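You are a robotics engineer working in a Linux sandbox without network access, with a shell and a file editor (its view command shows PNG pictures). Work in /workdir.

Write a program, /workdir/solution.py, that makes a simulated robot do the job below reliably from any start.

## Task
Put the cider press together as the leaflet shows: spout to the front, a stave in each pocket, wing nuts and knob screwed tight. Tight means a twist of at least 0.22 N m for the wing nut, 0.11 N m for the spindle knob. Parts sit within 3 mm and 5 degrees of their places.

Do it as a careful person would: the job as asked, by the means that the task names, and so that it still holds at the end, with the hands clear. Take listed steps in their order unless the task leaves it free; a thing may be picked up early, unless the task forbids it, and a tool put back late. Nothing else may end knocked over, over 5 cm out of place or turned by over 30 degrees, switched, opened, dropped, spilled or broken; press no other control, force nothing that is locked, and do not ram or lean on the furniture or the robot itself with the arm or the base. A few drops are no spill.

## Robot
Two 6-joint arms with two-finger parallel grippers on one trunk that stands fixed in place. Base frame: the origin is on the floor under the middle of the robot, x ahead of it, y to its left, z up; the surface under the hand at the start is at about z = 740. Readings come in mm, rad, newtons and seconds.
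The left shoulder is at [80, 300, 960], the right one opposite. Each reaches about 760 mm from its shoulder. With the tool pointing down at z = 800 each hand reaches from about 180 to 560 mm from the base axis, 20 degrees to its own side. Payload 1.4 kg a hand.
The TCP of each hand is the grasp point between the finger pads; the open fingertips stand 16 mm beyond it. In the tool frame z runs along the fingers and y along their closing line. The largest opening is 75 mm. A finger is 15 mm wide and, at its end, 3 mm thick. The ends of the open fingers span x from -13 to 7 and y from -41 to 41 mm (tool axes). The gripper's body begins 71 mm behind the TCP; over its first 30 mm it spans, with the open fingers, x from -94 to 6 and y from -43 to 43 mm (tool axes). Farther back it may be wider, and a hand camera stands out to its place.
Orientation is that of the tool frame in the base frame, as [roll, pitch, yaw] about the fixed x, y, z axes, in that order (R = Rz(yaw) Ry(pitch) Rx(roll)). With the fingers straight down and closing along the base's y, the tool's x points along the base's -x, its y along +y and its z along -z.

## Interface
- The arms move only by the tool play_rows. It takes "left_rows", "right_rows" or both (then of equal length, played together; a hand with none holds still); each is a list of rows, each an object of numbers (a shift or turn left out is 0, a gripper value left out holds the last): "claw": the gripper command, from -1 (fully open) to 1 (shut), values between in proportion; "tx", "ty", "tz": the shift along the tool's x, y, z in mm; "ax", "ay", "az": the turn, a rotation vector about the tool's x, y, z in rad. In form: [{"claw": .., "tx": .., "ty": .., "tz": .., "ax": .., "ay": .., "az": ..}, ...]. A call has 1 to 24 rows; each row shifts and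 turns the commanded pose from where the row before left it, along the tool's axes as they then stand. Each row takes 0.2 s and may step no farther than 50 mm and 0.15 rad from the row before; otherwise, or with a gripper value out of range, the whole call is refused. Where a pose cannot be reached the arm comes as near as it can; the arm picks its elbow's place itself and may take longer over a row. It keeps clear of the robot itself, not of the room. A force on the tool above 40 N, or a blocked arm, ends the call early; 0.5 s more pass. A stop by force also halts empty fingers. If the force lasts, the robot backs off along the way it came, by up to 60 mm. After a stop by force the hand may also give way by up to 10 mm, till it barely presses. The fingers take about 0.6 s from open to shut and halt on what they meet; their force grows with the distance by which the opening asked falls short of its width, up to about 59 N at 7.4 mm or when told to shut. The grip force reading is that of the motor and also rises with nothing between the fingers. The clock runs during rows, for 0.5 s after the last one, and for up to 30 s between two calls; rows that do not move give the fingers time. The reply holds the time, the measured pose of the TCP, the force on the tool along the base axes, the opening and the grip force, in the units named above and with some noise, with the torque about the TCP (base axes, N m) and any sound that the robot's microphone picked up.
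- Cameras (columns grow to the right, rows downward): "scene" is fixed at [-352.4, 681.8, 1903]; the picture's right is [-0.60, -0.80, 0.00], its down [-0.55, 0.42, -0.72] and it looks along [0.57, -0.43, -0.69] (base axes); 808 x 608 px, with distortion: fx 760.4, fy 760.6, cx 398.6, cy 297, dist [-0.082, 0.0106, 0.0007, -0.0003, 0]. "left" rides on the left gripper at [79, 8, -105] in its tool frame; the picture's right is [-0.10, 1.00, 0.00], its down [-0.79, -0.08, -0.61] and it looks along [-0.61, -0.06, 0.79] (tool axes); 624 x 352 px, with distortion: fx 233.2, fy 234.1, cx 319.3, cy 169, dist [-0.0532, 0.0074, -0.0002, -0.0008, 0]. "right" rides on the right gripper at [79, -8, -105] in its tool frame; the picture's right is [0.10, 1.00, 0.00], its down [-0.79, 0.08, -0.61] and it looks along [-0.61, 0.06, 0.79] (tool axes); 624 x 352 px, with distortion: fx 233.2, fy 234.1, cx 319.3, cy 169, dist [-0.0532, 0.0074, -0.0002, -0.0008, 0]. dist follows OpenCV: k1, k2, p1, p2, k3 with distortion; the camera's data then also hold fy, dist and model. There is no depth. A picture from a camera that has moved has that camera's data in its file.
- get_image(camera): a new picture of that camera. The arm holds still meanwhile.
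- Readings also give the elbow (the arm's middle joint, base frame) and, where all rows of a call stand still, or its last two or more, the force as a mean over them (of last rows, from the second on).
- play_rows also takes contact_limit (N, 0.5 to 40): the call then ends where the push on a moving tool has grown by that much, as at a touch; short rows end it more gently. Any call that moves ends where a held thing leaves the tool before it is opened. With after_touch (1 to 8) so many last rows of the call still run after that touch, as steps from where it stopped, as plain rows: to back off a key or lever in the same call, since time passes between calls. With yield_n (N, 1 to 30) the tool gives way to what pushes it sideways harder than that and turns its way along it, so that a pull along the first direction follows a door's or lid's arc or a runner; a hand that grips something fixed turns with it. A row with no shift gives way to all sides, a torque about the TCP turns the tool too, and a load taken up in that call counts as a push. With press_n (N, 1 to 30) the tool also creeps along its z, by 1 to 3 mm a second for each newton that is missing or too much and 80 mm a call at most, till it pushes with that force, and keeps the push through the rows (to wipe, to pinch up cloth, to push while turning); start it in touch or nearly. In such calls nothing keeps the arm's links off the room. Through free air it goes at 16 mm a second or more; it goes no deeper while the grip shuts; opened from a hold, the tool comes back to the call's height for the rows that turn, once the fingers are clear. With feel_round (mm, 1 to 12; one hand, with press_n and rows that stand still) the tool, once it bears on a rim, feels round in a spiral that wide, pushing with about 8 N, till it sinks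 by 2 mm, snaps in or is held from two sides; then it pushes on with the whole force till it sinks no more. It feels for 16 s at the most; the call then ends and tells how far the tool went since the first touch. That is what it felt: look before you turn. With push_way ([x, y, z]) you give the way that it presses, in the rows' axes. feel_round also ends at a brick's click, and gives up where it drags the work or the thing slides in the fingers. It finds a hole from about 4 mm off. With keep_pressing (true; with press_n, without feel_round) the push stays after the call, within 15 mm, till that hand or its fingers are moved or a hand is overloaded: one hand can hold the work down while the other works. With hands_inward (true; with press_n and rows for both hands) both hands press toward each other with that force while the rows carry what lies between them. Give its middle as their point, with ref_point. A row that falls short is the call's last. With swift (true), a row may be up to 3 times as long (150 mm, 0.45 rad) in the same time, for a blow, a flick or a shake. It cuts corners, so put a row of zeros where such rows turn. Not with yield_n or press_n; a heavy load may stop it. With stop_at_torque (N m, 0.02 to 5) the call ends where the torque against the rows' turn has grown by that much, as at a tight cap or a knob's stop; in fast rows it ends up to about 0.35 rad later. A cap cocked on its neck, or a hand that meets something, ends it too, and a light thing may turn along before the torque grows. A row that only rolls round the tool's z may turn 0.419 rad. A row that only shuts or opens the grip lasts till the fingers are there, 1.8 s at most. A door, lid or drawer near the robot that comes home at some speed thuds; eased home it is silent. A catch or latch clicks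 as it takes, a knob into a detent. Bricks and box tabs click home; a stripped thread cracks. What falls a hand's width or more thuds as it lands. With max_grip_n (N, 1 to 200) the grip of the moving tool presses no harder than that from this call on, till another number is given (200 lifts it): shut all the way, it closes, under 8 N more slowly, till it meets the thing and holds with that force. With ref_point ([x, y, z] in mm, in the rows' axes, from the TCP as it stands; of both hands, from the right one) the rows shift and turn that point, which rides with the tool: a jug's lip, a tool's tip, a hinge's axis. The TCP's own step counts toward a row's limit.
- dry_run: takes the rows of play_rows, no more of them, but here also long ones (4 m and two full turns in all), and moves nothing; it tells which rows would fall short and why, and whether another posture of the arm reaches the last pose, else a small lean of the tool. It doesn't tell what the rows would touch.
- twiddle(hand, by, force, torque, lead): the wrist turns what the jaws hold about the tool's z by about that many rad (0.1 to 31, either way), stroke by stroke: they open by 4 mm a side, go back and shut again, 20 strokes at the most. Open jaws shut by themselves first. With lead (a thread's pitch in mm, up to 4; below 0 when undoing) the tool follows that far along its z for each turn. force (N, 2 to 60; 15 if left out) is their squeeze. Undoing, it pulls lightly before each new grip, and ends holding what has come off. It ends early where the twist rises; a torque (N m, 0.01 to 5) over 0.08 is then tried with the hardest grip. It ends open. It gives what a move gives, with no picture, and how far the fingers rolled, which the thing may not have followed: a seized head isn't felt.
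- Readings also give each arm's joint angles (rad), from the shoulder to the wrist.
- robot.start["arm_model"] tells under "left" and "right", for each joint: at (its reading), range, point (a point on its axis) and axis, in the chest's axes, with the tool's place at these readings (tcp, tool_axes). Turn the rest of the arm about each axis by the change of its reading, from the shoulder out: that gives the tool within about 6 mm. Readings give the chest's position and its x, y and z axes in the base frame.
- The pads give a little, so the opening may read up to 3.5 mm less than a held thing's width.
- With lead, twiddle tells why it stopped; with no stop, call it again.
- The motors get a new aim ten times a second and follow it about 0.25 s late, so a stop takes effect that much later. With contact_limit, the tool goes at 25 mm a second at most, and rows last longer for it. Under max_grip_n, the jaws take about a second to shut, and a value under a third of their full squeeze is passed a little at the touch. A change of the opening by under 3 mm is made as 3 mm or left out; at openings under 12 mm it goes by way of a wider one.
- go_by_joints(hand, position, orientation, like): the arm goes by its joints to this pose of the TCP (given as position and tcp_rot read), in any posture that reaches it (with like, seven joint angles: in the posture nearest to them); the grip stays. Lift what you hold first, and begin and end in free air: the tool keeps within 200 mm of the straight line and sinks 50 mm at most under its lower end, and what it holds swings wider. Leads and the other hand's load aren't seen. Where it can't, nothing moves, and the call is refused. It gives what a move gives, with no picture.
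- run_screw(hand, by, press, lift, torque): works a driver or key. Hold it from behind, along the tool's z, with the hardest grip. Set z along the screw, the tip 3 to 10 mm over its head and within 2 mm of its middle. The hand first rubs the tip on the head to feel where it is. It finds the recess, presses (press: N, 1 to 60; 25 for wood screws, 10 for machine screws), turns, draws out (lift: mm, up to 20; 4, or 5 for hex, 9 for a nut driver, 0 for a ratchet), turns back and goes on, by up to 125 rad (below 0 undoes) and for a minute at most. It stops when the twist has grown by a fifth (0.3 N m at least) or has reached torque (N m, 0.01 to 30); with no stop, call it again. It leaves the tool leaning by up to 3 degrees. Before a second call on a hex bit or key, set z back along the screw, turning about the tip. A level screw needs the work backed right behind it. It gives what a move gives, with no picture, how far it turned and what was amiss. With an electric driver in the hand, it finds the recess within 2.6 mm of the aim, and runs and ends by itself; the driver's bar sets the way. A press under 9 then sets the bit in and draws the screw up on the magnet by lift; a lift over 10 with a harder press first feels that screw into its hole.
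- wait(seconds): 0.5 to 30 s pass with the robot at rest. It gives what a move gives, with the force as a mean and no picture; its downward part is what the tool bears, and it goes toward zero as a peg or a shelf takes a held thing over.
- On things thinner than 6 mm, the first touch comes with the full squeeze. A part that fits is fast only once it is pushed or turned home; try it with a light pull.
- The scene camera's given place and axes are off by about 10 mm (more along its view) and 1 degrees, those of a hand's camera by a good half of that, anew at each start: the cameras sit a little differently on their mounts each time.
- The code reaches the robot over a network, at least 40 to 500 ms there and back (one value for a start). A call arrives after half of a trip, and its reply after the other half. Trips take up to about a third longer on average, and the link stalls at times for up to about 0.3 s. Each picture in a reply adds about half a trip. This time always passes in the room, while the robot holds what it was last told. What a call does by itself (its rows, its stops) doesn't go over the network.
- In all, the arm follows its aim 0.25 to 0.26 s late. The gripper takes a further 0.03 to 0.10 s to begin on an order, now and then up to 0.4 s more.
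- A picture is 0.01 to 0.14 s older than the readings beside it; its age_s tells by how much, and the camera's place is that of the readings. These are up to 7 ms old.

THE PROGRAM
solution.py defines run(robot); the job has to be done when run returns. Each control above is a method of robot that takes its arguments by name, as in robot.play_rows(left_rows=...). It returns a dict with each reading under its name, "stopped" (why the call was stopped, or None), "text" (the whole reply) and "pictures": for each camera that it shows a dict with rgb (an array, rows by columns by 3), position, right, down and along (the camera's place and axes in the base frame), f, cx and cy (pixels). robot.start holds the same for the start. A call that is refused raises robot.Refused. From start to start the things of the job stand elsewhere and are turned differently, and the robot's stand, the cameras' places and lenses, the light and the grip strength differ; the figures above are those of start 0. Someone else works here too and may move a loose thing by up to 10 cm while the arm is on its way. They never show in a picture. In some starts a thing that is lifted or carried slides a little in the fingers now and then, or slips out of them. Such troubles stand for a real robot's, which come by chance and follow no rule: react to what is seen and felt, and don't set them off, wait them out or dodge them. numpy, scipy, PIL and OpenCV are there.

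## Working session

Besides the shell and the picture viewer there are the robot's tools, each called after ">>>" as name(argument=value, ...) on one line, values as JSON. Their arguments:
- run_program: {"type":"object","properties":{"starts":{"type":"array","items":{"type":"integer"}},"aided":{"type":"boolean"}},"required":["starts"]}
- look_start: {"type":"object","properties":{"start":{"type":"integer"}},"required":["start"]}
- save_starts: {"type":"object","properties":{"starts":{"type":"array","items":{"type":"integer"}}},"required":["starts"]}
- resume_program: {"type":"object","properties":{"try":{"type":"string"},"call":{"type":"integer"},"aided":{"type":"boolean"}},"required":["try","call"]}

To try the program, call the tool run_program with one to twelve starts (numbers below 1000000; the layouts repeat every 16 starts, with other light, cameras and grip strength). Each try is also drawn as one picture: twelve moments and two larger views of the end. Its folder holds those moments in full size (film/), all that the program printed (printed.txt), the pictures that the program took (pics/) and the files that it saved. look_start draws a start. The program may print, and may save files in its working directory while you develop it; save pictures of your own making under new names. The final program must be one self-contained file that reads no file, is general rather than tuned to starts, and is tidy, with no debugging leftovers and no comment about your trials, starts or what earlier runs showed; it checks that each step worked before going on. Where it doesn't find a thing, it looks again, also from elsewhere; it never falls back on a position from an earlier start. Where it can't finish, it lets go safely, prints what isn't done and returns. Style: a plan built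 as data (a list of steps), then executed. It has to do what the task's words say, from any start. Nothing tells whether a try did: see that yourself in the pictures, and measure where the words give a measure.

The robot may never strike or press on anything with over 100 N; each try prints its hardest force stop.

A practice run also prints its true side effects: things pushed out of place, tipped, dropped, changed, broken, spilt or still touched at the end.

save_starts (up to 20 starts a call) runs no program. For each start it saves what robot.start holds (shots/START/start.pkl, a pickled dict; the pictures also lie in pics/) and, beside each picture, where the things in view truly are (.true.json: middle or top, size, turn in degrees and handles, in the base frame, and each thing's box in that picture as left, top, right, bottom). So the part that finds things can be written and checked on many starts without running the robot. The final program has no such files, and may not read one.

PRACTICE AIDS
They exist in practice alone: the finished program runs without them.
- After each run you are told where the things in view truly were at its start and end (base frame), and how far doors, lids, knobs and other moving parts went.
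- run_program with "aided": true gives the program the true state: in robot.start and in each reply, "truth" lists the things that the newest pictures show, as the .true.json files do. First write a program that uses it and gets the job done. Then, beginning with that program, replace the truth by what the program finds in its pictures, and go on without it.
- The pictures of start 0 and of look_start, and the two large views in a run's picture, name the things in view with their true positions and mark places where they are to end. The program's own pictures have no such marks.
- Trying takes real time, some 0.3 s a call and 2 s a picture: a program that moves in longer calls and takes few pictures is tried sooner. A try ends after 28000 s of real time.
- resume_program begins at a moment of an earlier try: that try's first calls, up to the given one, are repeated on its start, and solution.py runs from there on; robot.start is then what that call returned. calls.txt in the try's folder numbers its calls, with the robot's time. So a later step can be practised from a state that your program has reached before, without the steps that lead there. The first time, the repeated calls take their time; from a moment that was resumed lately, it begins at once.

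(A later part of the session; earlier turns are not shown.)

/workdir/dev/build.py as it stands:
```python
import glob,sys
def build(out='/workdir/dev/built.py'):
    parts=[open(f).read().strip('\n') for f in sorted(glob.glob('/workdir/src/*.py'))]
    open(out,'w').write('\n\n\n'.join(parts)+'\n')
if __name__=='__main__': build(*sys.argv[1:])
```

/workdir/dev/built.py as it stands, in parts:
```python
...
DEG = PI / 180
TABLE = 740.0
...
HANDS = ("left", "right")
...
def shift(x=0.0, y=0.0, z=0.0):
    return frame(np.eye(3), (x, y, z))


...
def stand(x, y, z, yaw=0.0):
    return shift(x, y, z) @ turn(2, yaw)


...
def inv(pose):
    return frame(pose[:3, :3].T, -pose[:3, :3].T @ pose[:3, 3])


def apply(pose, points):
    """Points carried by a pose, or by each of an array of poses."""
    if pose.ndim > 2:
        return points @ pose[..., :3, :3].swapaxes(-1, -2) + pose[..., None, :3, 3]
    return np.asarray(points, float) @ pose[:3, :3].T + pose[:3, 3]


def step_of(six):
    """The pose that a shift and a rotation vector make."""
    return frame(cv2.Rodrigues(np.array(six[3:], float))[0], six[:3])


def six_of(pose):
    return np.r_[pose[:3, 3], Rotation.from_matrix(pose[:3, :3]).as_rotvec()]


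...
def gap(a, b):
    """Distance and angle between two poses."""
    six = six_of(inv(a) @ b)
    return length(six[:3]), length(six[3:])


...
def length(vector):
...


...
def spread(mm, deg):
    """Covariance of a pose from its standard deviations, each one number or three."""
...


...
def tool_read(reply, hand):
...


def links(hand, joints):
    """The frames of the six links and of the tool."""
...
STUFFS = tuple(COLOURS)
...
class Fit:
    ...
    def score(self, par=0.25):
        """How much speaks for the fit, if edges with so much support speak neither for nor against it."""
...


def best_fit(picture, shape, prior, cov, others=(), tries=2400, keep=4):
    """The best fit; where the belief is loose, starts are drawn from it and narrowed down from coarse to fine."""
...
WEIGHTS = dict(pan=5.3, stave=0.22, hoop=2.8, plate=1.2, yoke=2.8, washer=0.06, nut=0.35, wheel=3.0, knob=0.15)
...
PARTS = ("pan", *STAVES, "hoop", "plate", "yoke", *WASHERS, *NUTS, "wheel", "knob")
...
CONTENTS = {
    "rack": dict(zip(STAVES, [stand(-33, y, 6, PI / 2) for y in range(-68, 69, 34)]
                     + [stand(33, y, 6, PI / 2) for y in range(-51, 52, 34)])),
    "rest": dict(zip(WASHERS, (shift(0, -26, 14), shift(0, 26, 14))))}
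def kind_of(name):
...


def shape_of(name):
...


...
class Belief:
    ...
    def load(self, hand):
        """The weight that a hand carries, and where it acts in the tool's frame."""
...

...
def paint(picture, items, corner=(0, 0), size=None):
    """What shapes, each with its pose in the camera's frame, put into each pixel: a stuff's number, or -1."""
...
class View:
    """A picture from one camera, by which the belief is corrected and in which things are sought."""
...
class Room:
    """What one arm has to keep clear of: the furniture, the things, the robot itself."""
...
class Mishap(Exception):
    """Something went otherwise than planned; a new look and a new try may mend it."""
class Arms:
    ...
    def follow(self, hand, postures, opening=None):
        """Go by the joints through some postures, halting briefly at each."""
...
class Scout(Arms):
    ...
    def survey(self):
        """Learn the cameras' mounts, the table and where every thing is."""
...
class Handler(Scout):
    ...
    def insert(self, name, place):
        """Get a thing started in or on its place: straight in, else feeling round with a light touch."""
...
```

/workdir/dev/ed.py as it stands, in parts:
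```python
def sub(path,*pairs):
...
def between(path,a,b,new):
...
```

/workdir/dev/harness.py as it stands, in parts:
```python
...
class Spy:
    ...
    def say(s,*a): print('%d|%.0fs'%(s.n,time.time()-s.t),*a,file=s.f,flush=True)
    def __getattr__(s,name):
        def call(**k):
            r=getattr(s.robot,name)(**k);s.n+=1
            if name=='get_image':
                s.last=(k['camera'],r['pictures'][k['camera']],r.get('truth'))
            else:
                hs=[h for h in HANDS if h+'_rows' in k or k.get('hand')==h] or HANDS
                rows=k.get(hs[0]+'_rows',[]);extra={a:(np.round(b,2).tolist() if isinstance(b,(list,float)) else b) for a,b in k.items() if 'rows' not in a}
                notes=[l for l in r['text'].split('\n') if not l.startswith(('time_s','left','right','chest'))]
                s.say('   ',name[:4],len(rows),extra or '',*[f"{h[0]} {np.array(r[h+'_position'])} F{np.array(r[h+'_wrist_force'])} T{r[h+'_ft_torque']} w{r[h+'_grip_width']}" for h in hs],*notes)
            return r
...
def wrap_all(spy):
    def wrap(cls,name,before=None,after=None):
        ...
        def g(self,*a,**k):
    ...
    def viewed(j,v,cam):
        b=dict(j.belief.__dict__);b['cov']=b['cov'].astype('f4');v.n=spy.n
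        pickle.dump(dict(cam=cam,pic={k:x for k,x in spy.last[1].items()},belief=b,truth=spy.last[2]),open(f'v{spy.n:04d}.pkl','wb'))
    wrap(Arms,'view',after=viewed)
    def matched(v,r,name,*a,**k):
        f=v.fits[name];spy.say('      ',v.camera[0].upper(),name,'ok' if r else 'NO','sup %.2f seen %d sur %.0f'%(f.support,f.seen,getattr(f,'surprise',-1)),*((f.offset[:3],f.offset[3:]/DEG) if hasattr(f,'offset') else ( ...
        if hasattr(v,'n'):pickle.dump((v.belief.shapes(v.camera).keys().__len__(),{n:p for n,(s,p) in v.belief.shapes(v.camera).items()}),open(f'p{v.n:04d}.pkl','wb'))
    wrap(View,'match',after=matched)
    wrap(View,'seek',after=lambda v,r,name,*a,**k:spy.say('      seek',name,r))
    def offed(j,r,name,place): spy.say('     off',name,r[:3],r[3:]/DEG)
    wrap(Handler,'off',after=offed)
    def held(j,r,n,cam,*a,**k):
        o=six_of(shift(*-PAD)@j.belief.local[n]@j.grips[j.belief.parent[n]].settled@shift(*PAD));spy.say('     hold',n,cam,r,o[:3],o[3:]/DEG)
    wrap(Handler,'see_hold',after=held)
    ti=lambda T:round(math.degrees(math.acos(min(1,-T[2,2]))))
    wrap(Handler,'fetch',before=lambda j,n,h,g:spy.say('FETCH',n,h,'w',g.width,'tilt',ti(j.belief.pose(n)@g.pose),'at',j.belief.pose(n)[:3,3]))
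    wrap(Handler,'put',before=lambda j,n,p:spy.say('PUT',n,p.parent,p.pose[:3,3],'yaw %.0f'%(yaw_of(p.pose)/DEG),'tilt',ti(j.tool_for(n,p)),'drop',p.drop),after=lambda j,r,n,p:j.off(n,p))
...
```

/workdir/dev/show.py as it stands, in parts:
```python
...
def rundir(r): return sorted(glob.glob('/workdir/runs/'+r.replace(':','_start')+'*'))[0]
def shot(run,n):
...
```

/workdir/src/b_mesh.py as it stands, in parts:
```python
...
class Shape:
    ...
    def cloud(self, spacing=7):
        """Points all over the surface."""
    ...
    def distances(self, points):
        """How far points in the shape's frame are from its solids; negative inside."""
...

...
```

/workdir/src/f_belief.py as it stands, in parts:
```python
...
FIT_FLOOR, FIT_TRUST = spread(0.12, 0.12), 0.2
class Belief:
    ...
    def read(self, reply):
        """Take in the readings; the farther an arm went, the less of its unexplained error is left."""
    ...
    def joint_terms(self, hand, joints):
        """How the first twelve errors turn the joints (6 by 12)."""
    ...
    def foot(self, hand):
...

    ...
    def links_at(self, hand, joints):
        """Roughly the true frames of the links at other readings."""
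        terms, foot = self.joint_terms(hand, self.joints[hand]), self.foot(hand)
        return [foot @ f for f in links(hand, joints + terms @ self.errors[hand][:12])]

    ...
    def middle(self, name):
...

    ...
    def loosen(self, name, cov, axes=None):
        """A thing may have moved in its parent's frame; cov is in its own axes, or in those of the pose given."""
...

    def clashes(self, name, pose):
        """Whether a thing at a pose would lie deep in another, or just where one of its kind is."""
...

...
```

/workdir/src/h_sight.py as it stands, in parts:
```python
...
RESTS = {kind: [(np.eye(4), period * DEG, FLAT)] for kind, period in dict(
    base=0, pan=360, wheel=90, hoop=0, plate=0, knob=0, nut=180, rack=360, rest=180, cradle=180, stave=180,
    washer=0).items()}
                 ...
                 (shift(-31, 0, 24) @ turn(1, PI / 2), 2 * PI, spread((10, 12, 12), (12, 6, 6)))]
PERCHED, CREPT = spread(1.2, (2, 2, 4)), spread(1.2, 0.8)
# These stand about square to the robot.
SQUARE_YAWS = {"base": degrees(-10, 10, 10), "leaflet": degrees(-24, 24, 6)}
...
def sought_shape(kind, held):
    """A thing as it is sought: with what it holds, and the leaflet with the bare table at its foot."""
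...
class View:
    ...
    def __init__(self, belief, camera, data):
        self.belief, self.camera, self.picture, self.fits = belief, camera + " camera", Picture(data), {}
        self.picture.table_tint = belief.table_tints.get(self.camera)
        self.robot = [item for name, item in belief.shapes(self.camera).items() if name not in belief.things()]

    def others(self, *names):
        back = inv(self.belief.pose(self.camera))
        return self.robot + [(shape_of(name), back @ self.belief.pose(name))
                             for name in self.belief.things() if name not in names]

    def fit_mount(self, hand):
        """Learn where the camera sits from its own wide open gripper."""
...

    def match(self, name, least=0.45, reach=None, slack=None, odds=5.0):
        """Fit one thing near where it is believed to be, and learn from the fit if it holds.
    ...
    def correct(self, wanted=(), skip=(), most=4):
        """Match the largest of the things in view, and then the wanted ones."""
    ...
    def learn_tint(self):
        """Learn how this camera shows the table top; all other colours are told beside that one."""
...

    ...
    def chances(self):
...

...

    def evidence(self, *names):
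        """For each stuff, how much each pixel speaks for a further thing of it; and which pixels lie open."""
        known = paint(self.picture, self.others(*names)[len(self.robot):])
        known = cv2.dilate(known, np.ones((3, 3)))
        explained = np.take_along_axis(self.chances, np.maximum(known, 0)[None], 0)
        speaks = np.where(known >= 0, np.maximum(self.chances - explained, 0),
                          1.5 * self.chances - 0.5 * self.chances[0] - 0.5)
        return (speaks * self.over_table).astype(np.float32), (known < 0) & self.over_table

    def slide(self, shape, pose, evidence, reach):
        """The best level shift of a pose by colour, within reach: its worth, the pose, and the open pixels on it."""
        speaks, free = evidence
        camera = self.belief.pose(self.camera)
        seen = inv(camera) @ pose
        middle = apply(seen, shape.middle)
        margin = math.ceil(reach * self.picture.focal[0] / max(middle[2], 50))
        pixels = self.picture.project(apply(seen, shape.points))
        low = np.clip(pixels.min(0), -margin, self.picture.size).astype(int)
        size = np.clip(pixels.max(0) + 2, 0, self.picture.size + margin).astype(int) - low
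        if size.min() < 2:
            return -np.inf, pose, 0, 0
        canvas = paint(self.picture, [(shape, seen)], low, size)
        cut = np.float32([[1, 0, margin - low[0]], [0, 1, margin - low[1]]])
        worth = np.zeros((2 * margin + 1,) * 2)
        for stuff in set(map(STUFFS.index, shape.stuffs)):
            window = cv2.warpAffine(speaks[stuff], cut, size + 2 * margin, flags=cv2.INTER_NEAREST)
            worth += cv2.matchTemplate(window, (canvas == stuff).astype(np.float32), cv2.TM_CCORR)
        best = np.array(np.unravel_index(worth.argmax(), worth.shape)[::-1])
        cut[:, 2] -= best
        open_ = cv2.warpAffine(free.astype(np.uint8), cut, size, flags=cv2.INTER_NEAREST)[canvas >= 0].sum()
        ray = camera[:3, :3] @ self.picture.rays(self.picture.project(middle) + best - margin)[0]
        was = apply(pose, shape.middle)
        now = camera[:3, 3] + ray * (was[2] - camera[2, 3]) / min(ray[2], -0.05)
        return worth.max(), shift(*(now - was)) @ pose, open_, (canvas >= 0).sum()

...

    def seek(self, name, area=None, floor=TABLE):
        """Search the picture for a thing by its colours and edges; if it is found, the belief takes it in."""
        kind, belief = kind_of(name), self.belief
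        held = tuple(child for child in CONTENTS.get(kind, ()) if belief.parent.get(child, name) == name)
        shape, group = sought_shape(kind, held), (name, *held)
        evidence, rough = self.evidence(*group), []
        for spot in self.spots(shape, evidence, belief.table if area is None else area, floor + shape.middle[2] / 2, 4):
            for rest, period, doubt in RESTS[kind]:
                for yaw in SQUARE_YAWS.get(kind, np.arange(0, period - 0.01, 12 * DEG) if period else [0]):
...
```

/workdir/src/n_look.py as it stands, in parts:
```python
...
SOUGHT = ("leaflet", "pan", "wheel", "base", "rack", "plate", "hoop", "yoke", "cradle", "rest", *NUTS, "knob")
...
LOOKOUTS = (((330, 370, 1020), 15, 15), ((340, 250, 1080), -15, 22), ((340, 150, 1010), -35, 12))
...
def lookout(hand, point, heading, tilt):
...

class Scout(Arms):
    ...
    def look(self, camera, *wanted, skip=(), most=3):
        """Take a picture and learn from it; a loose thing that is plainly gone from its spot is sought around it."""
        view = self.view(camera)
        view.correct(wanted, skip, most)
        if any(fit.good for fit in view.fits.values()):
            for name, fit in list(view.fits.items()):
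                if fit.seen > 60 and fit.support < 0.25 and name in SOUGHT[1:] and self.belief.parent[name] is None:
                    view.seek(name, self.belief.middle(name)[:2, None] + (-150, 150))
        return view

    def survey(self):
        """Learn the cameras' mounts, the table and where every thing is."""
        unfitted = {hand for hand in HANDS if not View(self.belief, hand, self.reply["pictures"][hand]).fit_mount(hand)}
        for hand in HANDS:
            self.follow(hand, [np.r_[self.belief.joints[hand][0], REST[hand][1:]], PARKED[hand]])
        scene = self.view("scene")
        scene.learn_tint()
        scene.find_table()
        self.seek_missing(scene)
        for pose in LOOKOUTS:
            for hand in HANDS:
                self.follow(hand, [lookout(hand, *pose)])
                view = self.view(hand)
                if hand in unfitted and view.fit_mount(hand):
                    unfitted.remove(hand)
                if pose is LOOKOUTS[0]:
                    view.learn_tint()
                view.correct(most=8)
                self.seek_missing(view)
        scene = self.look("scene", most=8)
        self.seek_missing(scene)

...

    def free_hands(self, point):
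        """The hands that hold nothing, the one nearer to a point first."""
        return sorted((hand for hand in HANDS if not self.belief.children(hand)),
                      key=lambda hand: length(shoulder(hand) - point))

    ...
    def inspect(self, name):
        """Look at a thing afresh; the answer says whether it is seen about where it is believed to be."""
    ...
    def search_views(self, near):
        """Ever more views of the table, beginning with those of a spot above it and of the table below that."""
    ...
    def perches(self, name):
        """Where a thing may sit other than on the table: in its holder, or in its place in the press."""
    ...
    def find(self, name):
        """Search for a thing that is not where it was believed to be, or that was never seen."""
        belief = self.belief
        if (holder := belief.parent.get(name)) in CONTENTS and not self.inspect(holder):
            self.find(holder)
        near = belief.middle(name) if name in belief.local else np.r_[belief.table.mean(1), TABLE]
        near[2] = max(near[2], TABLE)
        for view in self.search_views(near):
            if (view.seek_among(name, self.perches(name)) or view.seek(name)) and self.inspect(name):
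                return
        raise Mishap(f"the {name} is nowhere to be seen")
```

```bash
cd /workdir; cp -r src dev/src_v1; cat dev/ed.py | head -20; cat > /tmp/e1.py <<'E'
import sys;sys.path.insert(0,'/workdir/dev')
from ed import *
p='/workdir/src/h_sight.py'
s=open(p).read()
s=s[:s.index('    def seek(self, name')]
s=s.replace('self.belief.pose(self.camera)','self.eye')
s=s.replace('''        self.picture.table_tint = belief.table_tints.get(self.camera)
''','''        self.picture.table_tint, self.joints = belief.table_tints.get(self.camera), dict(belief.joints)
''')
s=s.replace('''    def others(self, *names):''','''    @property
    def eye(self):
        """The camera's pose, by all that is known now, even if its arm has moved on."""
        belief, hand = self.belief, self.belief.parent[self.camera]
        if hand is None or belief.joints[hand] is self.joints[hand]:
            return belief.pose(self.camera)
        return belief.links_at(hand, self.joints[hand])[-1] @ belief.local[self.camera]

    def others(self, *names):''')
s+='''    def guesses(self, kind, shape, evidence, area, floor):
        """Poses on a floor at which the colours speak for a shape, each with the doubt about it."""
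        spots = self.spots(shape, evidence, area, floor + shape.middle[2] / 2, 4)
        for rest, period, doubt in RESTS[kind]:
            rough, tried = [], []
            for spot, yaw in itertools.product(spots, SQUARE_YAWS.get(kind, np.arange(0, period + 0.01, 0.21))):
                pose = stand(0, 0, floor, yaw) @ rest
                pose[:2, 3] += spot[:2] - apply(pose, shape.middle)[:2]
                rough.append(self.slide(shape, pose, evidence, 0.7 * shape.radius + 5)[:2])
            for worth, pose in sorted(rough, key=lambda item: -item[0]):
                if len(tried) < 5 and worth > 0 and all(np.greater(gap(pose, p), (10, 0.3)).any() for p in tried):
                    tried.append(pose)
                    yield self.slide(shape, pose, evidence, 0.2 * shape.radius)[1], doubt


class Search:
    """The search for a thing in some views: each gives guesses by its colours, and all together weigh them."""

    def __init__(self, belief, name, area=None, floors=FLOORS[:1]):
        self.belief, self.name, self.kind, self.floors = belief, name, kind_of(name), floors
        self.held = tuple(child for child in CONTENTS.get(name, ()) if belief.parent.get(child, name) == name)
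        self.shape, self.area = sought_shape(self.kind, self.held), belief.table if area is None else area
        self.views, self.guesses = [], []

    def add(self, view):
        """Weigh the guesses in one more view, and take in those of that view."""
        evidence = view.evidence(self.name, *self.held)
        self.views.insert(0, (view, evidence, view.others(self.name, *self.held)))
        self.guesses = [self.weigh(guess, self.views[:1]) for guess in self.guesses]
        for height, give in self.floors:
            for pose, doubt in view.guesses(self.kind, self.shape, evidence, self.area, TABLE + height):
                if not any(self.alike(pose, other.pose) for other in self.guesses if other.merit > SURE):
                    guess = self.weigh(Guess(0.0, pose, (doubt + give) / 4, None), self.views)
                    self.guesses += [guess] * (guess.merit > -SURE and not self.floats(guess.pose))

    def propose(self, parent, local, doubt):
        self.guesses.append(self.weigh(Guess(0.0, self.belief.pose(parent) @ local, doubt, parent), self.views))

    def alike(self, pose, other):
        return self.shape.distances(apply(inv(other) @ pose, shape_of(self.name).cloud())).max() < 5

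    def floats(self, pose):
        """Whether a thing at a pose would lie above the table with nothing under it, or in the table."""
        points = apply(pose, self.shape.points)
        if self.kind not in WEIGHTS or points[:, 2].min() < TABLE - 6:
            return self.kind in WEIGHTS
        near = Room(self.belief, "left", [self.name], False).distances(apply(pose, shape_of(self.name).cloud()))
        return min(near.min(), points[:, 2].min() - TABLE) > 6

    def weigh(self, guess, views):
        """A guess, refined view by view and with the merit that their edges and colours add."""
        merit, pose, doubt, parent = guess
        for view, evidence, others in views:
            if merit < -SURE:
                break
            eye = view.eye
            fit = best_fit(view.picture, self.shape, inv(eye) @ pose, doubt + SHAKY, others, 1000, 2)
            if fit.seen >= 6:
                worth, _, open_, whole = view.slide(self.shape, eye @ fit.pose, evidence, 0)
                merit += fit.score(PAR - COLOUR * (worth - 0.3 * open_) / max(open_, 0.45 * whole, 1))
                if fit.support > 0.4:
                    gain = doubt @ np.linalg.inv(doubt + SHAKY + spread(0.02, 0.01))
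                    left = np.linalg.inv(np.linalg.inv(doubt + SHAKY + spread(0.02, 0.01)) + FIT_TRUST * fit.info)
                    pose, doubt = pose @ step_of(gain @ fit.offset), doubt - gain @ (doubt - left @ gain.T)
        return Guess(merit, pose, doubt, parent)

    def best(self):
        """The guess with the most merit, if that is enough."""
        guesses = sorted((guess for guess in self.guesses if guess.merit > SURE), key=lambda guess: -guess.merit)
        return next((guess for guess in guesses if not self.belief.clashes(self.name, guess.pose)), None)

    def settle(self):
        """The belief takes in the best guess; the answer says whether there is one."""
        belief, name, guess = self.belief, self.name, self.best()
        if guess is None:
            return False
        belief.add(name, guess.parent, inv(belief.pose(guess.parent)) @ guess.pose, 4 * guess.doubt)
        if guess.parent is None:
            belief.loosen(name, spread((200, 200, 0) if len(self.views) == 1 else (2, 2, 0), 0), shift(*guess.pose[:3, 3]))
        for child in self.held:
            belief.add(child, name, CONTENTS[name][child], spread((0.6, 0.6, 0.3), (0.5, 0.5, 1)))
        for member in (name, *self.held):
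            self.views[0][0].match(member, 0.35, 1.2)
        return True
'''
s=s.replace('''PERCHED, CREPT =''','''# The heights above the table at which a fallen thing may lie, on or against another, and what they add to the doubt.
FLOORS = ((0, spread(0, 0)), (10, spread(12, 14)), (25, spread(2, 1)))
# A pose for a sought thing: how much speaks for it, the doubt about it, and what the thing is then on.
Guess = collections.namedtuple("Guess", "merit pose doubt parent")
SURE, PAR, COLOUR, SHAKY = 3.0, 0.5, 0.5, spread(1.5, 0.5)
PERCHED, CREPT =''')
open(p,'w').write(s)
sub('/workdir/src/f_belief.py','''        terms, foot = self.joint_terms(hand, self.joints[hand]), self.foot(hand)
        return [foot''','''        terms, foot = self.joint_terms(hand, joints if joints.ndim == 1 else self.joints[hand]), self.foot(hand)
        return [foot''')
p='/workdir/src/n_look.py'
between(p,'''        self.seek_missing(scene)
        for pose in LOOKOUTS''','''    def free_hands''','''        views = [self.seek_missing(scene)]
        for pose in LOOKOUTS:
            for hand in HANDS:
                self.follow(hand, [lookout(hand, *pose)])
                view = self.view(hand)
                if hand in unfitted and view.fit_mount(hand):
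                    unfitted.remove(hand)
                if pose is LOOKOUTS[0]:
                    view.learn_tint()
                view.correct(most=8)
                views.append(self.seek_missing(view))
        scene = self.view("scene")
        scene.correct(most=8)
        for name in SOUGHT[1:]:
            self.seek(name, [*views, scene])

    def seek(self, name, views, area=None):
        """Seek a thing in some views; where it was believed to be it stays, unless they show it elsewhere."""
        search = Search(self.belief, name, area)
        if name in self.belief.local:
            search.propose(None, self.belief.pose(name), spread(2, 2))
        for view in views:
            search.add(view)
        best = search.best()
        if best and not (name in self.belief.local and search.alike(best.pose, self.belief.pose(name))):
            search.settle()
        return search

    def seek_missing(self, view):
        for name in SOUGHT:
            if name not in self.belief.local:
                self.seek(name, [view])
        return view

''')
sub(p,'view.seek(name, self.belief.middle(name)[:2, None] + (-150, 150))','self.seek(name, [view], self.belief.middle(name)[:2, None] + (-150, 150))')
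E
python /tmp/e1.py; sed -n '/def seek_missing/,/def free_hands/p' src/n_look.py; grep -n "def distances" -A12 src/b_mesh.py; python dev/build.py; ls runs/040_start100/v00[01]*; ls shots | tr '\n' ' '
```

```text
def sub(path,*pairs):
    p='/workdir/'+path;s=open(p).read()
    for a,b in zip(pairs[::2],pairs[1::2]):
        assert s.count(a)==1,(path,s.count(a),a)
        s=s.replace(a,b)
    open(p,'w').write(s)
def between(path,a,b,new):
    p='/workdir/'+path;s=open(p).read();assert s.count(a)==1,(s.count(a),a);i=s.index(a);j=s.index(b,i) if b else len(s)
    open(p,'w').write(s[:i]+new+s[j:])
    def seek_missing(self, view):
        for name in SOUGHT:
            if name not in self.belief.local:
                view.seek(name)

    def free_hands(self, point):
106:    def distances(self, points):
107-        """How far points in the shape's frame are from its solids; negative inside."""
108-        local = points[:, None] - self.solids[:, :3]
109-        round_ = self.solids[:, 6] >= 0
110-        local[:, round_, 0] = np.hypot(local[:, round_, 0], local[:, round_, 1]) - self.solids[round_, 6]
111-        beyond = np.abs(local) - self.solids[:, 3:6]
112-        return (np.linalg.norm(np.maximum(beyond, 0), axis=2) + np.minimum(beyond.max(2), 0)).min(1)
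113-
114-    def outline(self, eye):
115-        """Which edges could show from a point, and the outward direction of those on the silhouette."""
116-        sight = eye - self.points[self.edges[:, 0]]
117-        facing = (self.edge_normals * sight[:, None]).sum(2) >= 0
118-        rim = facing[:, 0] != facing[:, 1]
runs/040_start100/v0005.pkl
runs/040_start100/v0007.pkl
runs/040_start100/v0009.pkl
runs/040_start100/v0011.pkl
runs/040_start100/v0013.pkl
runs/040_start100/v0015.pkl
runs/040_start100/v0017.pkl
runs/040_start100/v0018.pkl
0 1 10 11 12 13 14 15 16 17 18 19 2 20 21 22 23 24 25 26 27 28 29 3 30 31 32 33 34 35 36 37 38 39 4 40 41 42 43 44 45 46 47 48 49 5 50 51 52 53 54 55 6 7 8 9 Traceback (most recent call last):
  File "/tmp/e1.py", line 111, in <module>
    sub('/workdir/src/f_belief.py','''        terms, foot = self.joint_terms(hand, self.joints[hand]), self.foot(hand)
    ~~~^^^^^^^^^^^^^^^^^^^^^^^^^^^^^^^^^^^^^^^^^^^^^^^^^^^^^^^^^^^^^^^^^^^^^^^^^^^^^^^^^^^^^^^^^^^^^^^^^^^^^^^^^^^^^^^
            return [foot''','''        terms, foot = self.joint_terms(hand, joints if joints.ndim == 1 else self.joints[hand]), self.foot(hand)
            ^^^^^^^^^^^^^^^^^^^^^^^^^^^^^^^^^^^^^^^^^^^^^^^^^^^^^^^^^^^^^^^^^^^^^^^^^^^^^^^^^^^^^^^^^^^^^^^^^^^^^^^^^^^^^^^^^^^^^^^^^^^^^^^^^^^
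            return [foot''')
            ^^^^^^^^^^^^^^^^
  File "/workdir/dev/ed.py", line 2, in sub
    p='/workdir/'+path;s=open(p).read()
                         ~~~~^^^
FileNotFoundError: [Errno 2] No such file or directory: '/workdir//workdir/src/f_belief.py'
```

>>> save_starts(starts=[99,100,101,102,103,107,110,111])

```text
shots/99: start.pkl, pics/000_scene.true.json, pics/000_right.true.json, pics/000_left.true.json
shots/100: start.pkl, pics/000_scene.true.json, pics/000_right.true.json, pics/000_left.true.json
shots/101: start.pkl, pics/000_scene.true.json, pics/000_right.true.json, pics/000_left.true.json
shots/102: start.pkl, pics/000_scene.true.json, pics/000_right.true.json, pics/000_left.true.json
shots/103: start.pkl, pics/000_scene.true.json, pics/000_right.true.json, pics/000_left.true.json
shots/107: start.pkl, pics/000_scene.true.json, pics/000_right.true.json, pics/000_left.true.json
shots/110: start.pkl, pics/000_scene.true.json, pics/000_right.true.json, pics/000_left.true.json
shots/111: start.pkl, pics/000_scene.true.json, pics/000_right.true.json, pics/000_left.true.json
```

```bash
cd /workdir; python - <<'E'
s=open('/tmp/e1.py').read()
s=s[:s.index("p='/workdir/src/h_sight.py'")]+s[s.index("sub('/workdir/src/f_belief.py'"):]
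s=s.replace("'/workdir/src/","'src/")
exec(s)
sub('src/h_sight.py','return self.shape.distances(apply(inv(other) @ pose, shape_of(self.name).cloud())).max() < 5','''shape = shape_of(self.name)
        return shape.distances(apply(inv(other) @ pose, shape.cloud())).max() < 5''')
E
python dev/build.py; cat > dev/t54.py <<'E'
"""t54.py RUN...: replay the survey; errors against the poses at which things were later taken."""
import sys;sys.path.insert(0,'/workdir/dev')
from show import *
import built as S,time
cv2.setNumThreads(1)
for k in ('SURE','PAR','COLOUR'):
    if k in os.environ:setattr(S,k,float(os.environ[k]))
def reference(run):
    f=rundir(run)+'/ref.pkl'
    if os.path.exists(f):return pickle.load(open(f,'rb'))
    ref,gone,last={},set(),None
    for v in sorted(glob.glob(rundir(run)+'/v*.pkl'))[7:]:
        d,B=shot(run,int(v[-8:-4]))
        for n in SOUGHT[1:]:
            if n in B.local and B.parent[n] is not None:gone.add(n)
            if n in B.local and n not in gone:ref[n]=B.pose(n)
    pickle.dump((ref,gone),open(f,'wb'));return ref,gone
class Replay(Scout):
    def __init__(s,run):
        s.shots=[shot(run,int(v[-8:-4])) for v in sorted(glob.glob(rundir(run)+'/v*.pkl'))[:8]];s.belief=s.shots[0][1];s.k=0
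        s.reply={'pictures':{h:None for h in HANDS}};s.log=[]
    def follow(s,*a):pass
    def view(s,cam):
        d,B=s.shots[s.k];s.k+=1;assert d['cam']==cam;r={}
        for h in HANDS:
            T=links(h,B.joints[h])[-1];r[h+'_position']=T[:3,3];r[h+'_tcp_rot']=Rotation.from_matrix(T[:3,:3]).as_euler('xyz');r[h+'_grip_width']=B.opening[h]
        if s.k>1:s.belief.read(r)
        return View(s.belief,cam,d['pic'])
    def seek(s,name,views,area=None):
        was=s.belief.pose(name) if name in s.belief.local else None
        q=super().seek(name,views,area);s.log.append((name,len(views),q,was));return q
oi=View.__init__
def init(s,b,c,d):
    if d is not None:oi(s,b,c,d)
    s.none=d is None
View.__init__=init;View.fit_mount=lambda s,h:True
def far(n,A,Bp):
    a,b=apply(A,shape_of(n).cloud()),apply(Bp,shape_of(n).cloud());return max(shape_of(n).distances(apply(inv(Bp),a)).max(),shape_of(n).distances(apply(inv(A),b)).max())
if __name__=='__main__':
  for run in sys.argv[1:]:
    ref,gone=reference(run);t=time.time();j=Replay(run);j.survey();B=j.belief;out=[]
    pickle.dump(B.__dict__,open(rundir(run)+'/replay.pkl','wb'))
    for n,k,q,was in j.log:
        if k==1:continue
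        m=kind_of(n)
        if n not in B.local:out.append(f'{n}:MISSING');continue
        e=min([far(n,B.pose(n),ref[o]) for o in ref if kind_of(o)==m],default=-1);b=q.best()
        rival=max([g.merit for g in q.guesses if not q.alike(g.pose,B.pose(n))],default=-9)
        ch='' if was is not None and q.alike(was,B.pose(n)) else '*'
        if e>6 or ch or not b or b.merit-rival<8 or os.environ.get('ALL'):out.append(f"{n}{ch} e{e:.0f} m{b.merit if b else -99:.0f}/{rival:.0f}"+(str(B.middle(n).round().astype(int).tolist()) if e>6 else ''))
    print(run,'%.0fs'%(time.time()-t),'; '.join(out),flush=True)
E
ulimit -v 2500000; export OMP_NUM_THREADS=1; ALL=1 timeout 570 python dev/t54.py 040:100 040:99
```

```text
Traceback (most recent call last):
  File "/workdir/dev/t54.py", line 41, in <module>
    ref,gone=reference(run);t=time.time();j=Replay(run);j.survey();B=j.belief;out=[]
                                                        ~~~~~~~~^^
  File "/workdir/dev/built.py", line 1966, in survey
    views = [self.seek_missing(scene)]
             ~~~~~~~~~~~~~~~~~^^^^^^^
  File "/workdir/dev/built.py", line 1997, in seek_missing
    self.seek(name, [view])
    ~~~~~~~~~^^^^^^^^^^^^^^
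  File "/workdir/dev/t54.py", line 31, in seek
    q=super().seek(name,views,area);s.log.append((name,len(views),q,was));return q
  File "/workdir/dev/built.py", line 1988, in seek
    search.add(view)
    ~~~~~~~~~~^^^^^^
  File "/workdir/dev/built.py", line 1265, in add
    self.guesses += [guess] * (guess.merit > -SURE and not self.floats(guess.pose))
                    ~~~~~~~~^~~~~~~~~~~~~~~~~~~~~~~~~~~~~~~~~~~~~~~~~~~~~~~~~~~~~~~
TypeError: can't multiply sequence by non-int of type 'numpy.bool'
```

```bash
cd /workdir; python - <<'E'
import sys;sys.path.insert(0,'/workdir/dev')
from ed import *
sub('src/h_sight.py','''                    self.guesses += [guess] * (guess.merit > -SURE and not self.floats(guess.pose))''','''                    if guess.merit > -SURE and not self.floats(guess.pose):
                        self.guesses.append(guess)''')
E
python dev/build.py; ulimit -v 2500000; export OMP_NUM_THREADS=1; (ALL=1 timeout 570 python dev/t54.py 040:100 &  ALL=1 timeout 570 python dev/t54.py 040:99; wait) 2>&1 | tail -8
```

```text
040:100 114s pan e3 m392/284; wheel e4 m212/0; base e3 m552/-9; rack e3 m493/294; plate e4 m96/0; hoop e18 m215/-9[765, 159, 750]; yoke e5 m222/99; cradle e4 m165/126; rest e322 m128/13[377, -49, 747]; nut 1 e3 m74/0; nut 2 e5 m103/37; knob* e25 m30/10[689, -362, 751]
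040:99 117s pan e2 m446/283; wheel e8 m327/185[612, -255, 746]; base e5 m598/-9; rack e3 m479/285; plate e0 m149/0; hoop e2 m229/-9; yoke e110 m318/131[691, 1, 791]; cradle e7 m290/-9[581, -1, 754]; rest e5 m82/12; nut 1 e4 m64/0; nut 2 e4 m91/15; knob e8 m51/0[603, -393, 751]
```

```bash
cd /workdir; python - <<'E'
import sys;sys.path.insert(0,'/workdir/dev')
from ed import *
sub('dev/t54.py',"""        e=min([far(n,B.pose(n),ref[o]) for o in ref if kind_of(o)==m],default=-1);b=q.best()
""","""        e=min([far(n,B.pose(n),ref[o]) for o in ref if kind_of(o)==m],default=-1);b=q.best()
        tr=[t for f in glob.glob('/workdir/shots/%s/pics/*.true.json'%run.split(':')[1]) for t in (lambda x:x['things'] if isinstance(x,dict) else x)(json.load(open(f))) if t['name'].endswith({'rest':'washer'}.get(m,m))]
        if tr:e=min(e,length(np.mean([t['middle'] for t in tr],0)[:2]-B.middle(n)[:2])) if m=='rest' else min(length(t['middle']-B.middle(n)) for t in tr)-2 if m!='nut' else min(e,*(length(t['middle']-B.middle(n)) for t in tr))
""","import built as S,time","import built as S,time,json","if e>6 or ch","if e>9 or ch","if e>6 else","if e>9 else")
E
head -c 400 shots/100/pics/000_scene.true.json; ulimit -v 2500000; export OMP_NUM_THREADS=1; (python dev/t54.py 040:100 040:101 040:102 040:103 040:107 040:110 040:111 037:2 037:3 > /tmp/s1.txt 2>&1 &  python dev/t54.py 037:7 038:18 038:19 038:20 038:23 038:24 038:27 038:30 038:31 > /tmp/s2.txt 2>&1; wait)
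```

```text
{"time_s": 0.0, "things": [{"name": "juice pan", "centre": [455.0, -368.0, 752.0], "size": [236.0, 184.0, 24.0], "yaw": -85.0, "tilt": 0, "foot_top_z": [740.0, 764.0], "box": [473, 257, 509, 299]}, {"name": "oak stave", "centre": [401.0, 319.0, 796.0], "size": [10.0, 32.0, 100.0], "yaw": -97.0, "tilt": 0, "foot_top_z": [746.0, 846.0], "box": [344, 396, 359, 431]}, {"name": "oak stave", "centre": [
```

```bash
cd /workdir; tail -3 /tmp/s1.txt; sed -i "s/t\['middle'\]/np.array(t['centre'])/g" dev/t54.py;  ulimit -v 2500000; export OMP_NUM_THREADS=1; (python dev/t54.py 040:100 040:101 040:102 040:103 040:107 040:110 040:111 037:2 037:3 > /tmp/s1.txt 2>&1 &  python dev/t54.py 037:7 038:18 038:19 038:20 038:23 038:24 038:27 038:30 038:31 > /tmp/s2.txt 2>&1; wait)
```

```text
    if tr:e=min(e,length(np.mean([t['middle'] for t in tr],0)[:2]-B.middle(n)[:2])) if m=='rest' else min(length(t['middle']-B.middle(n)) for t in tr)-2 if m!='nut' else min(e,*(length(t['middle']-B.middle(n)) for t in tr))
                                                                                                                 ~^^^^^^^^^^
KeyError: 'middle'
Still running in the background as job /tmp/bash_jobs.1000/d3c621553c88 (pid 10971).
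```

```bash
cd /workdir; cat > solution.py <<'E'
import sys;sys.path.insert(0,'/workdir/dev')
from built import *
np.set_printoptions(precision=1,suppress=True,linewidth=190)
def run(robot):
    h='right'
    def show(tag,r):
        T=tool_read(r,h);notes=[l for l in r['text'].split('\n') if not l.startswith(('time_s','left_','right_','chest','stops so'))]
        print(tag,'t%.1f'%r['time_s'],T[:3,3],six_of(inv(T0)@T)[3:]/DEG,r[h+'_wrist_force'],r[h+'_grip_width'],notes);return r
    T0=tool_read(robot.start,h);show('start',robot.start)
    show('pull',robot.play_rows(right_rows=[dict(tz=-8,tx=-8)]*3))
    show('open',robot.play_rows(right_rows=[dict(claw=-1)]))
    show('still',robot.play_rows(right_rows=[{}]*3))
    r=show('on',robot.play_rows(right_rows=[dict(tz=-8,tx=-8)]*3))
    for k in range(2):
        p=np.add(r[h+'_position'],(0,0,10*k)).tolist()
        q=show('joints',robot.go_by_joints(hand=h,position=p,orientation=r[h+'_tcp_rot'],like=r[h+'_joint angles']))
        show('still',robot.play_rows(right_rows=[{}]*2))
E
```

```text
(no output)
```

>>> resume_program(try="040_start101", call=825)

```text
start 101: the program crashed; ended at 1567 s after 7 calls; force stops 0; side effects: none; picture: runs/042_start101/film.png
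truly, at the start (base frame, mm): juice pan middle [506.0, -291.0, 752.0], turned -73.0 degrees; oak stave middle [440.0, 420.0, 796.0], turned -82.0 degrees; oak stave middle [445.0, 386.0, 796.0], turned -82.0 degrees; oak stave middle [450.0, 352.0, 796.0], turned -82.0 degrees; oak stave middle [455.0, 319.0, 796.0], turned -82.0 degrees; oak stave middle [460.0, 285.0, 796.0], turned -82.0 degrees; oak stave middle [507.0, 412.0, 796.0], turned -82.0 degrees; oak stave middle [512.0, 379.0, 796.0], turned -82.0 degrees; oak stave middle [517.0, 345.0, 796.0], turned -82.0 degrees; oak stave middle [522.0, 312.0, 796.0], turned -82.0 degrees; basket hoop middle [747.0, 327.0, 750.0], turned -85.0 degrees; pressing plate middle [801.0, 493.0, 790.0], turned -81.0 degrees; press yoke middle [754.0, 185.0, 792.0], turned 176.0 degrees; post washer middle [452.0, 77.0, 755.0], turned -81.0 degrees; post washer middle [460.0, 26.0, 755.0], turned -81.0 degrees; hand wheel middle [732.0, -147.0, 746.0], turned -62.0 degrees
truly, at the end (base frame, mm): juice pan middle [582.0, 99.0, 778.0], turned -90.0 degrees; oak stave middle [604.0, 44.0, 820.0], turned -80.0 degrees; oak stave middle [650.0, 99.0, 820.0], turned -180.0 degrees; oak stave middle [637.0, 63.0, 820.0], turned -40.0 degrees; oak stave middle [637.0, 135.0, 820.0], turned 40.0 degrees; oak stave middle [604.0, 154.0, 820.0], turned -100.0 degrees; oak stave middle [566.0, 50.0, 820.0], turned -120.0 degrees; oak stave middle [542.0, 118.0, 820.0], turned 161.0 degrees; oak stave middle [566.0, 147.0, 820.0], turned -60.0 degrees; oak stave middle [542.0, 80.0, 820.0], turned -160.0 degrees; basket hoop middle [595.0, 99.0, 863.0], turned -78.0 degrees; pressing plate middle [595.0, 100.0, 838.0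], turned -90.0 degrees; press yoke middle [595.0, 100.0, 949.0], turned 90.0 degrees; post washer middle [595.0, 202.0, 943.0], turned -82.0 degrees; post washer middle [594.0, -2.0, 943.0], turned -97.0 degrees; hand wheel middle [732.0, -147.0, 746.0], turned -62.0 degrees
start t1560.6 [600.7  -5.2 967.2] [0. 0. 0.] [-2.5, 0.1, 3.2] 1.8 ["right joints allow a turn about the tool's z of: [0.175, -1.396]"]
pull t1561.8 [596.   -7.1 964. ] [-1.3  1.4  1.6] [-4.6, 1.9, -2.8] 1.6 ['right hand out of reach, approached as far as the arm can: row 3 (row 3: the arm is stretched; short by 9.0 mm and 0.0 rad)', "right joints allow a turn about the tool's z of: [0.0, -1.396]"]
open t1563.0 [600.5 -15.8 986.7] [ 0.5  0.6 -0.2] [-2.4, -2.1, 0.2] 74.6 ["right joints allow a turn about the tool's z of: [0.0, -1.396]"]
still t1564.2 [599.4 -16.7 987.5] [0.4 0.6 0. ] [-1.7, -2.2, 0.9] 74.6 ["right joints allow a turn about the tool's z of: [0.0, -1.396]"]
on t1565.1 [599.1 -18.5 990.8] [0.7 0.6 0. ] [-1.0, 0.0, 0.6] 74.6 ['right hand out of reach, approached as far as the arm can: row 1 (row 1: the arm is stretched; short by 7.0 mm and 0.0 rad)', "right joints allow a turn about the tool's z of: [0.0, -1.396]"]
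joints t1565.9 [ 599.2  -17.8 1000.4] [ 0.8  0.1 -1.1] [-2.7, -1.4, 1.2] 74.6 []
still t1566.9 [ 599.   -17.9 1000.3] [ 0.9  0.1 -1. ] [-2.0, -1.3, 1.3] 74.6 ["right joints allow a turn about the tool's z of: [0.0, -1.396]"]
Traceback (most recent call last):
  File "solution.py", line 16, in run
    q=show('joints',robot.go_by_joints(hand=h,position=p,orientation=r[h+'_tcp_rot'],like=r[h+'_joint angles']))
                    ~~~~~~~~~~~~~~~~~~^^^^^^^^^^^^^^^^^^^^^^^^^^^^^^^^^^^^^^^^^^^^^^^^^^^^^^^^^^^^^^^^^^^^^^^^^
Refused: it found no way there; nothing moved
```

```bash
cat /tmp/s1.txt /tmp/s2.txt | cut -c1-250
```

```text
040:100 126s knob* e25 m30/10[689, -362, 751]
Traceback (most recent call last):
  File "/workdir/dev/t54.py", line 41, in <module>
    ref,gone=reference(run);t=time.time();j=Replay(run);j.survey();B=j.belief;out=[]
                                                        ~~~~~~~~^^
  File "/workdir/dev/built.py", line 1981, in survey
    self.seek(name, [*views, scene])
    ~~~~~~~~~^^^^^^^^^^^^^^^^^^^^^^^
  File "/workdir/dev/t54.py", line 31, in seek
    q=super().seek(name,views,area);s.log.append((name,len(views),q,was));return q
  File "/workdir/dev/built.py", line 1989, in seek
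    search.add(view)
    ~~~~~~~~~~^^^^^^
  File "/workdir/dev/built.py", line 1258, in add
    evidence = view.evidence(self.name, *self.held)
  File "/workdir/dev/built.py", line 1191, in evidence
    1.5 * self.chances - 0.5 * self.chances[0] - 0.5)
    ~~~~~~~~~~~~~~~~~~~^~~~~~~~~~~~~~~~~~~~~~~
numpy._core._exceptions._ArrayMemoryError: Unable to allocate 16.9 MiB for an array with shape (9, 608, 808) and data type float32
037:7 127s 
```

```bash
cd /workdir; cat > /tmp/e2.py <<'E'
import sys;sys.path.insert(0,'/workdir/dev')
from ed import *
p='src/h_sight.py'
sub(p,'''    def evidence(self, *names):
        """For each stuff, how much each pixel speaks for a further thing of it; and which pixels lie open."""
        known = paint(self.picture, self.others(*names)[len(self.robot):])
        known = cv2.dilate(known, np.ones((3, 3)))
        explained = np.take_along_axis(self.chances, np.maximum(known, 0)[None], 0)
        speaks = np.where(known >= 0, np.maximum(self.chances - explained, 0),
                          1.5 * self.chances - 0.5 * self.chances[0] - 0.5)
        return (speaks * self.over_table).astype(np.float32), (known < 0) & self.over_table
''','''    def evidence(self, shape, others):
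        """For each stuff of a shape, how much each pixel speaks for it beside the others; and which pixels lie open."""
        known, speaks = cv2.dilate(paint(self.picture, others[len(self.robot):]), np.ones((3, 3))), {}
        explained = np.take_along_axis(self.chances, np.maximum(known, 0)[None], 0)[0]
        for stuff in set(map(STUFFS.index, shape.stuffs)):
            own = self.chances[stuff]
            worth = np.where(known >= 0, np.maximum(own - explained, 0), 1.5 * own - 0.5 * self.chances[0] - 0.5)
            speaks[stuff] = (worth * self.over_table).astype(np.float32)
        return speaks, (known < 0) & self.over_table
''','''        for stuff in set(map(STUFFS.index, shape.stuffs)):
            window''','''        for stuff in speaks:
            window''')
between(p,'''    def __init__(self, belief, name, area=None, floors=FLOORS[:1]):''','''    def propose(''','''    def __init__(self, belief, name):
        self.belief, self.name, self.kind = belief, name, kind_of(name)
        self.held = tuple(child for child in CONTENTS.get(name, ()) if belief.parent.get(child, name) == name)
        self.shape, self.views, self.guesses = sought_shape(self.kind, self.held), [], []

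    def add(self, view):
        """Weigh the guesses in one more view."""
        others = view.others(self.name, *self.held)
        self.views.insert(0, (view, view.evidence(self.shape, others), others))
        self.guesses = [self.weigh(guess, self.views[:1]) for guess in self.guesses]

    def scan(self, view, area=None, floors=FLOORS[:1]):
        """Take in the guesses that one of the views gives within an area."""
        views, area = sorted(self.views, key=lambda item: item[0] is not view), self.belief.table if area is None else area
        for height, give in floors:
            for pose, doubt in view.guesses(self.kind, self.shape, views[0][1], area, TABLE + height):
                if not any(self.alike(pose, other.pose) for other in self.guesses if other.merit > SURE):
                    guess = self.weigh(Guess(0.0, pose, (doubt + give) / 4, None), views)
                    if guess.merit > -SURE and not self.floats(guess.pose):
                        self.guesses.append(guess)

''')
between(p,'''    def floats(self, pose):''','''    def weigh(''','''    def floats(self, pose):
        """Whether a thing at a pose would lie in the table, or above it with nothing under it."""
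        shape = shape_of(self.name)
        height = apply(pose, shape.points)[:, 2].min() - TABLE
        room = Room(self.belief, "left", [self.name, *self.held], False)
        return height < -8 or height > 6 and room.distances(apply(pose, shape.cloud())).min() > 6

''')
sub(p,'''        """The belief takes in the best guess; the answer says whether there is one."""''','''        """The belief takes over the best guess; the answer says whether there is one."""''',
'''        belief.add(name, guess.parent,''','''        self.guesses = [other for other in self.guesses if not self.alike(other.pose, guess.pose)]
        belief.add(name, guess.parent,''',
'SURE, PAR, COLOUR, SHAKY = 3.0, 0.5, 0.5, spread(1.5, 0.5)','SURE, BEYOND_DOUBT, PAR, COLOUR, SHAKY = 3.0, 200.0, 0.5, 0.5, spread(1.5, 0.5)')
p='src/n_look.py'
between(p,'''        search = Search(self.belief, name, area)''','''    def seek_missing''','''        search, known = Search(self.belief, name), name in self.belief.local
        for view in views:
            search.add(view)
        if known:
            search.propose(None, self.belief.pose(name), spread(2, 2))
        if not known or search.guesses[0].merit < BEYOND_DOUBT:
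            for view in views:
                search.scan(view, area)
        if (best := search.best()) and not (known and search.alike(best.pose, self.belief.pose(name))):
            search.settle()

''')
between(p,'''        for view in self.search_views(near):
            if (view.seek_among''','''        raise Mishap(f"the {name} is nowhere''','''        search = Search(belief, name)
        for parent, local in self.perches(name):
            search.propose(parent, local, PERCHED)
        for view in self.search_views(near):
            search.add(view)
            search.scan(view)
            if name in PARTS:
                search.scan(view, near[:2, None] + (-150, 150), FLOORS[1:])
            if len(search.views) > 1 and search.settle() and self.inspect(name):
                return
''')
between('dev/t54.py','    def seek(s,name,views,area=None):','oi=View','''    def seek(s,name,views,area=None):
        was=s.belief.pose(name) if name in s.belief.local else None
        super().seek(name,views,area);q=LAST[0];q.views=[];q.guesses=LAST[1];s.log.append((name,len(views),q,was))
LAST=[];ob=Search.best
def best(s):
    LAST[:]=[s,list(s.guesses)];return ob(s)
Search.best=best
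''')
sub('dev/t54.py',"        if k==1:continue\n","        if k==1:\n            if os.environ.get('ONE') and q.guesses:out.append('%s %.0f%s'%(n,max(g.merit for g in q.guesses),'' if n in B.local and far(n,max(q.guesses,key=lambda g:g.merit).pose,B.pose(n))<45 else '!'))\n            continue\n")
sub('dev/harness.py',"wrap(View,'seek',after=lambda v,r,name,*a,**k:spy.say('      seek',name,r))","wrap(Search,'settle',before=lambda q:spy.say('      settle',q.name,len(q.views),*['%.0f%s%s'%(g.merit,g.parent or '',apply(g.pose,shape_of(q.name).middle).round()) for g in sorted(q.guesses,key=lambda g:-g.merit)[:3]]))",
"if not l.startswith(('time_s','left','right','chest'))]","if not l.startswith(('time_s','left_','right_','chest','stops so')) and 'joints allow' not in l]")
E
python /tmp/e2.py; python dev/build.py; ulimit -v 2500000; export OMP_NUM_THREADS=1 ONE=1; (python dev/t54.py 040:100 040:101 040:102 040:103 040:107 040:110 040:111 037:2 037:3 > /tmp/s1.txt 2>&1 &  python dev/t54.py 037:7 038:18 038:19 038:20 038:23 038:24 038:27 038:30 038:31 > /tmp/s2.txt 2>&1; wait) > /dev/null 2>&1 & sleep 100; cat /tmp/s1.txt /tmp/s2.txt; cat src/k_paths.py | sed -n 1,109p | grep -A32 "^def find_views"
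```

```text
040:100 50s leaflet 52!; pan 41; wheel 20; base 58; rack 64; plate 23; hoop 31; yoke 25; cradle 23; rest 0!; nut 1 0!; nut 2 0!; knob 3!; rest 2!; nut 1 18; nut 2 0!; rest 34; nut 2 23; knob* e25 m30/13[689, -362, 751]
040:101 47s leaflet 44!; pan 65!; wheel 22!; base 62; rack 77; plate 25; hoop 51; yoke 42; cradle 22; rest 12; nut 1 13; nut 2 11; knob 6; cradle e9 m205/-9[731, 92, 754]; knob e10 m48/0[699, -324, 751]
037:7 49s leaflet 35!; pan 91; wheel 51; base 69; rack 71; plate 22; hoop 36; yoke 30; cradle 33; rest 19; nut 1 17; nut 2 15; knob 10
038:18 49s leaflet 22!; pan 76; wheel 23; base 53; rack 70; plate 27; hoop 52; yoke 45; cradle 15; rest 0!; nut 1 0!; nut 2 0!; knob 5!; rest 2!; nut 1 0!; nut 2 0!; rest 0!; nut 1 0!; nut 2 0!; rest 1!; nut 1 16; nut 2 0!; rest 23; nut 2 13; knob* e8 m46/2
def find_views(belief, hand, points, unlike=None, keep_off=()):
    """Postures from which a hand's camera sees some points, the best first; None stands for staying put."""
    middle, mount = points.mean(0), belief.local[hand + " camera"]
    room = Room(belief, hand, (), True, keep_off)
    tools = []
    for heading, tilt, far, aside in itertools.product(degrees(-120, 120, 20), degrees(-30, 75, 15), (190, 250, 330),
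                                                       (-0.5, 0, 0.5)):
        tool = tool_pose((0, 0, 0), heading, tilt)
        tools.append(moved(tool, middle - apply(tool @ mount, far * unit(np.array([aside, -0.33, 1])))))
    tools = np.array(tools)
    tools = tools[joint_room(belief.joints_to_read(hand, tools)) > 0.1]
    hopes = np.array([view_worth(tool @ mount, middle[None], (), unlike) for tool in tools])
    tools = tools[np.argsort(-hopes * np.random.default_rng(0).uniform(0.6, 1, len(hopes)))[:260]]
    tools = np.r_[[belief.pose(hand)], tools]
    clear = room.clearance(tools, FULL_OPENING) > PATH_ROOM + 4
    blockers = [(shape_of(name), belief.pose(name)) for name in belief.things()
                if length(belief.pose(name)[:3, 3] - middle) < shape_of(name).radius + 200]
    blockers += arm_shapes(belief.arm(OTHER[hand])[0], belief.opening[OTHER[hand]])
    rated = []
    for k in np.flatnonzero(clear)[:45]:
        worth = view_worth(tools[k] @ mount, points, blockers + [(gripper_shape(round(FULL_OPENING), 2.0), tools[k])], unlike)
        rated.append((worth * (1 if k else 1.25), belief.joints_to_read(hand, tools[k]) if k else None))
    return [joints for worth, joints in sorted(rated, key=lambda item: -item[0]) if worth > 0]
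```

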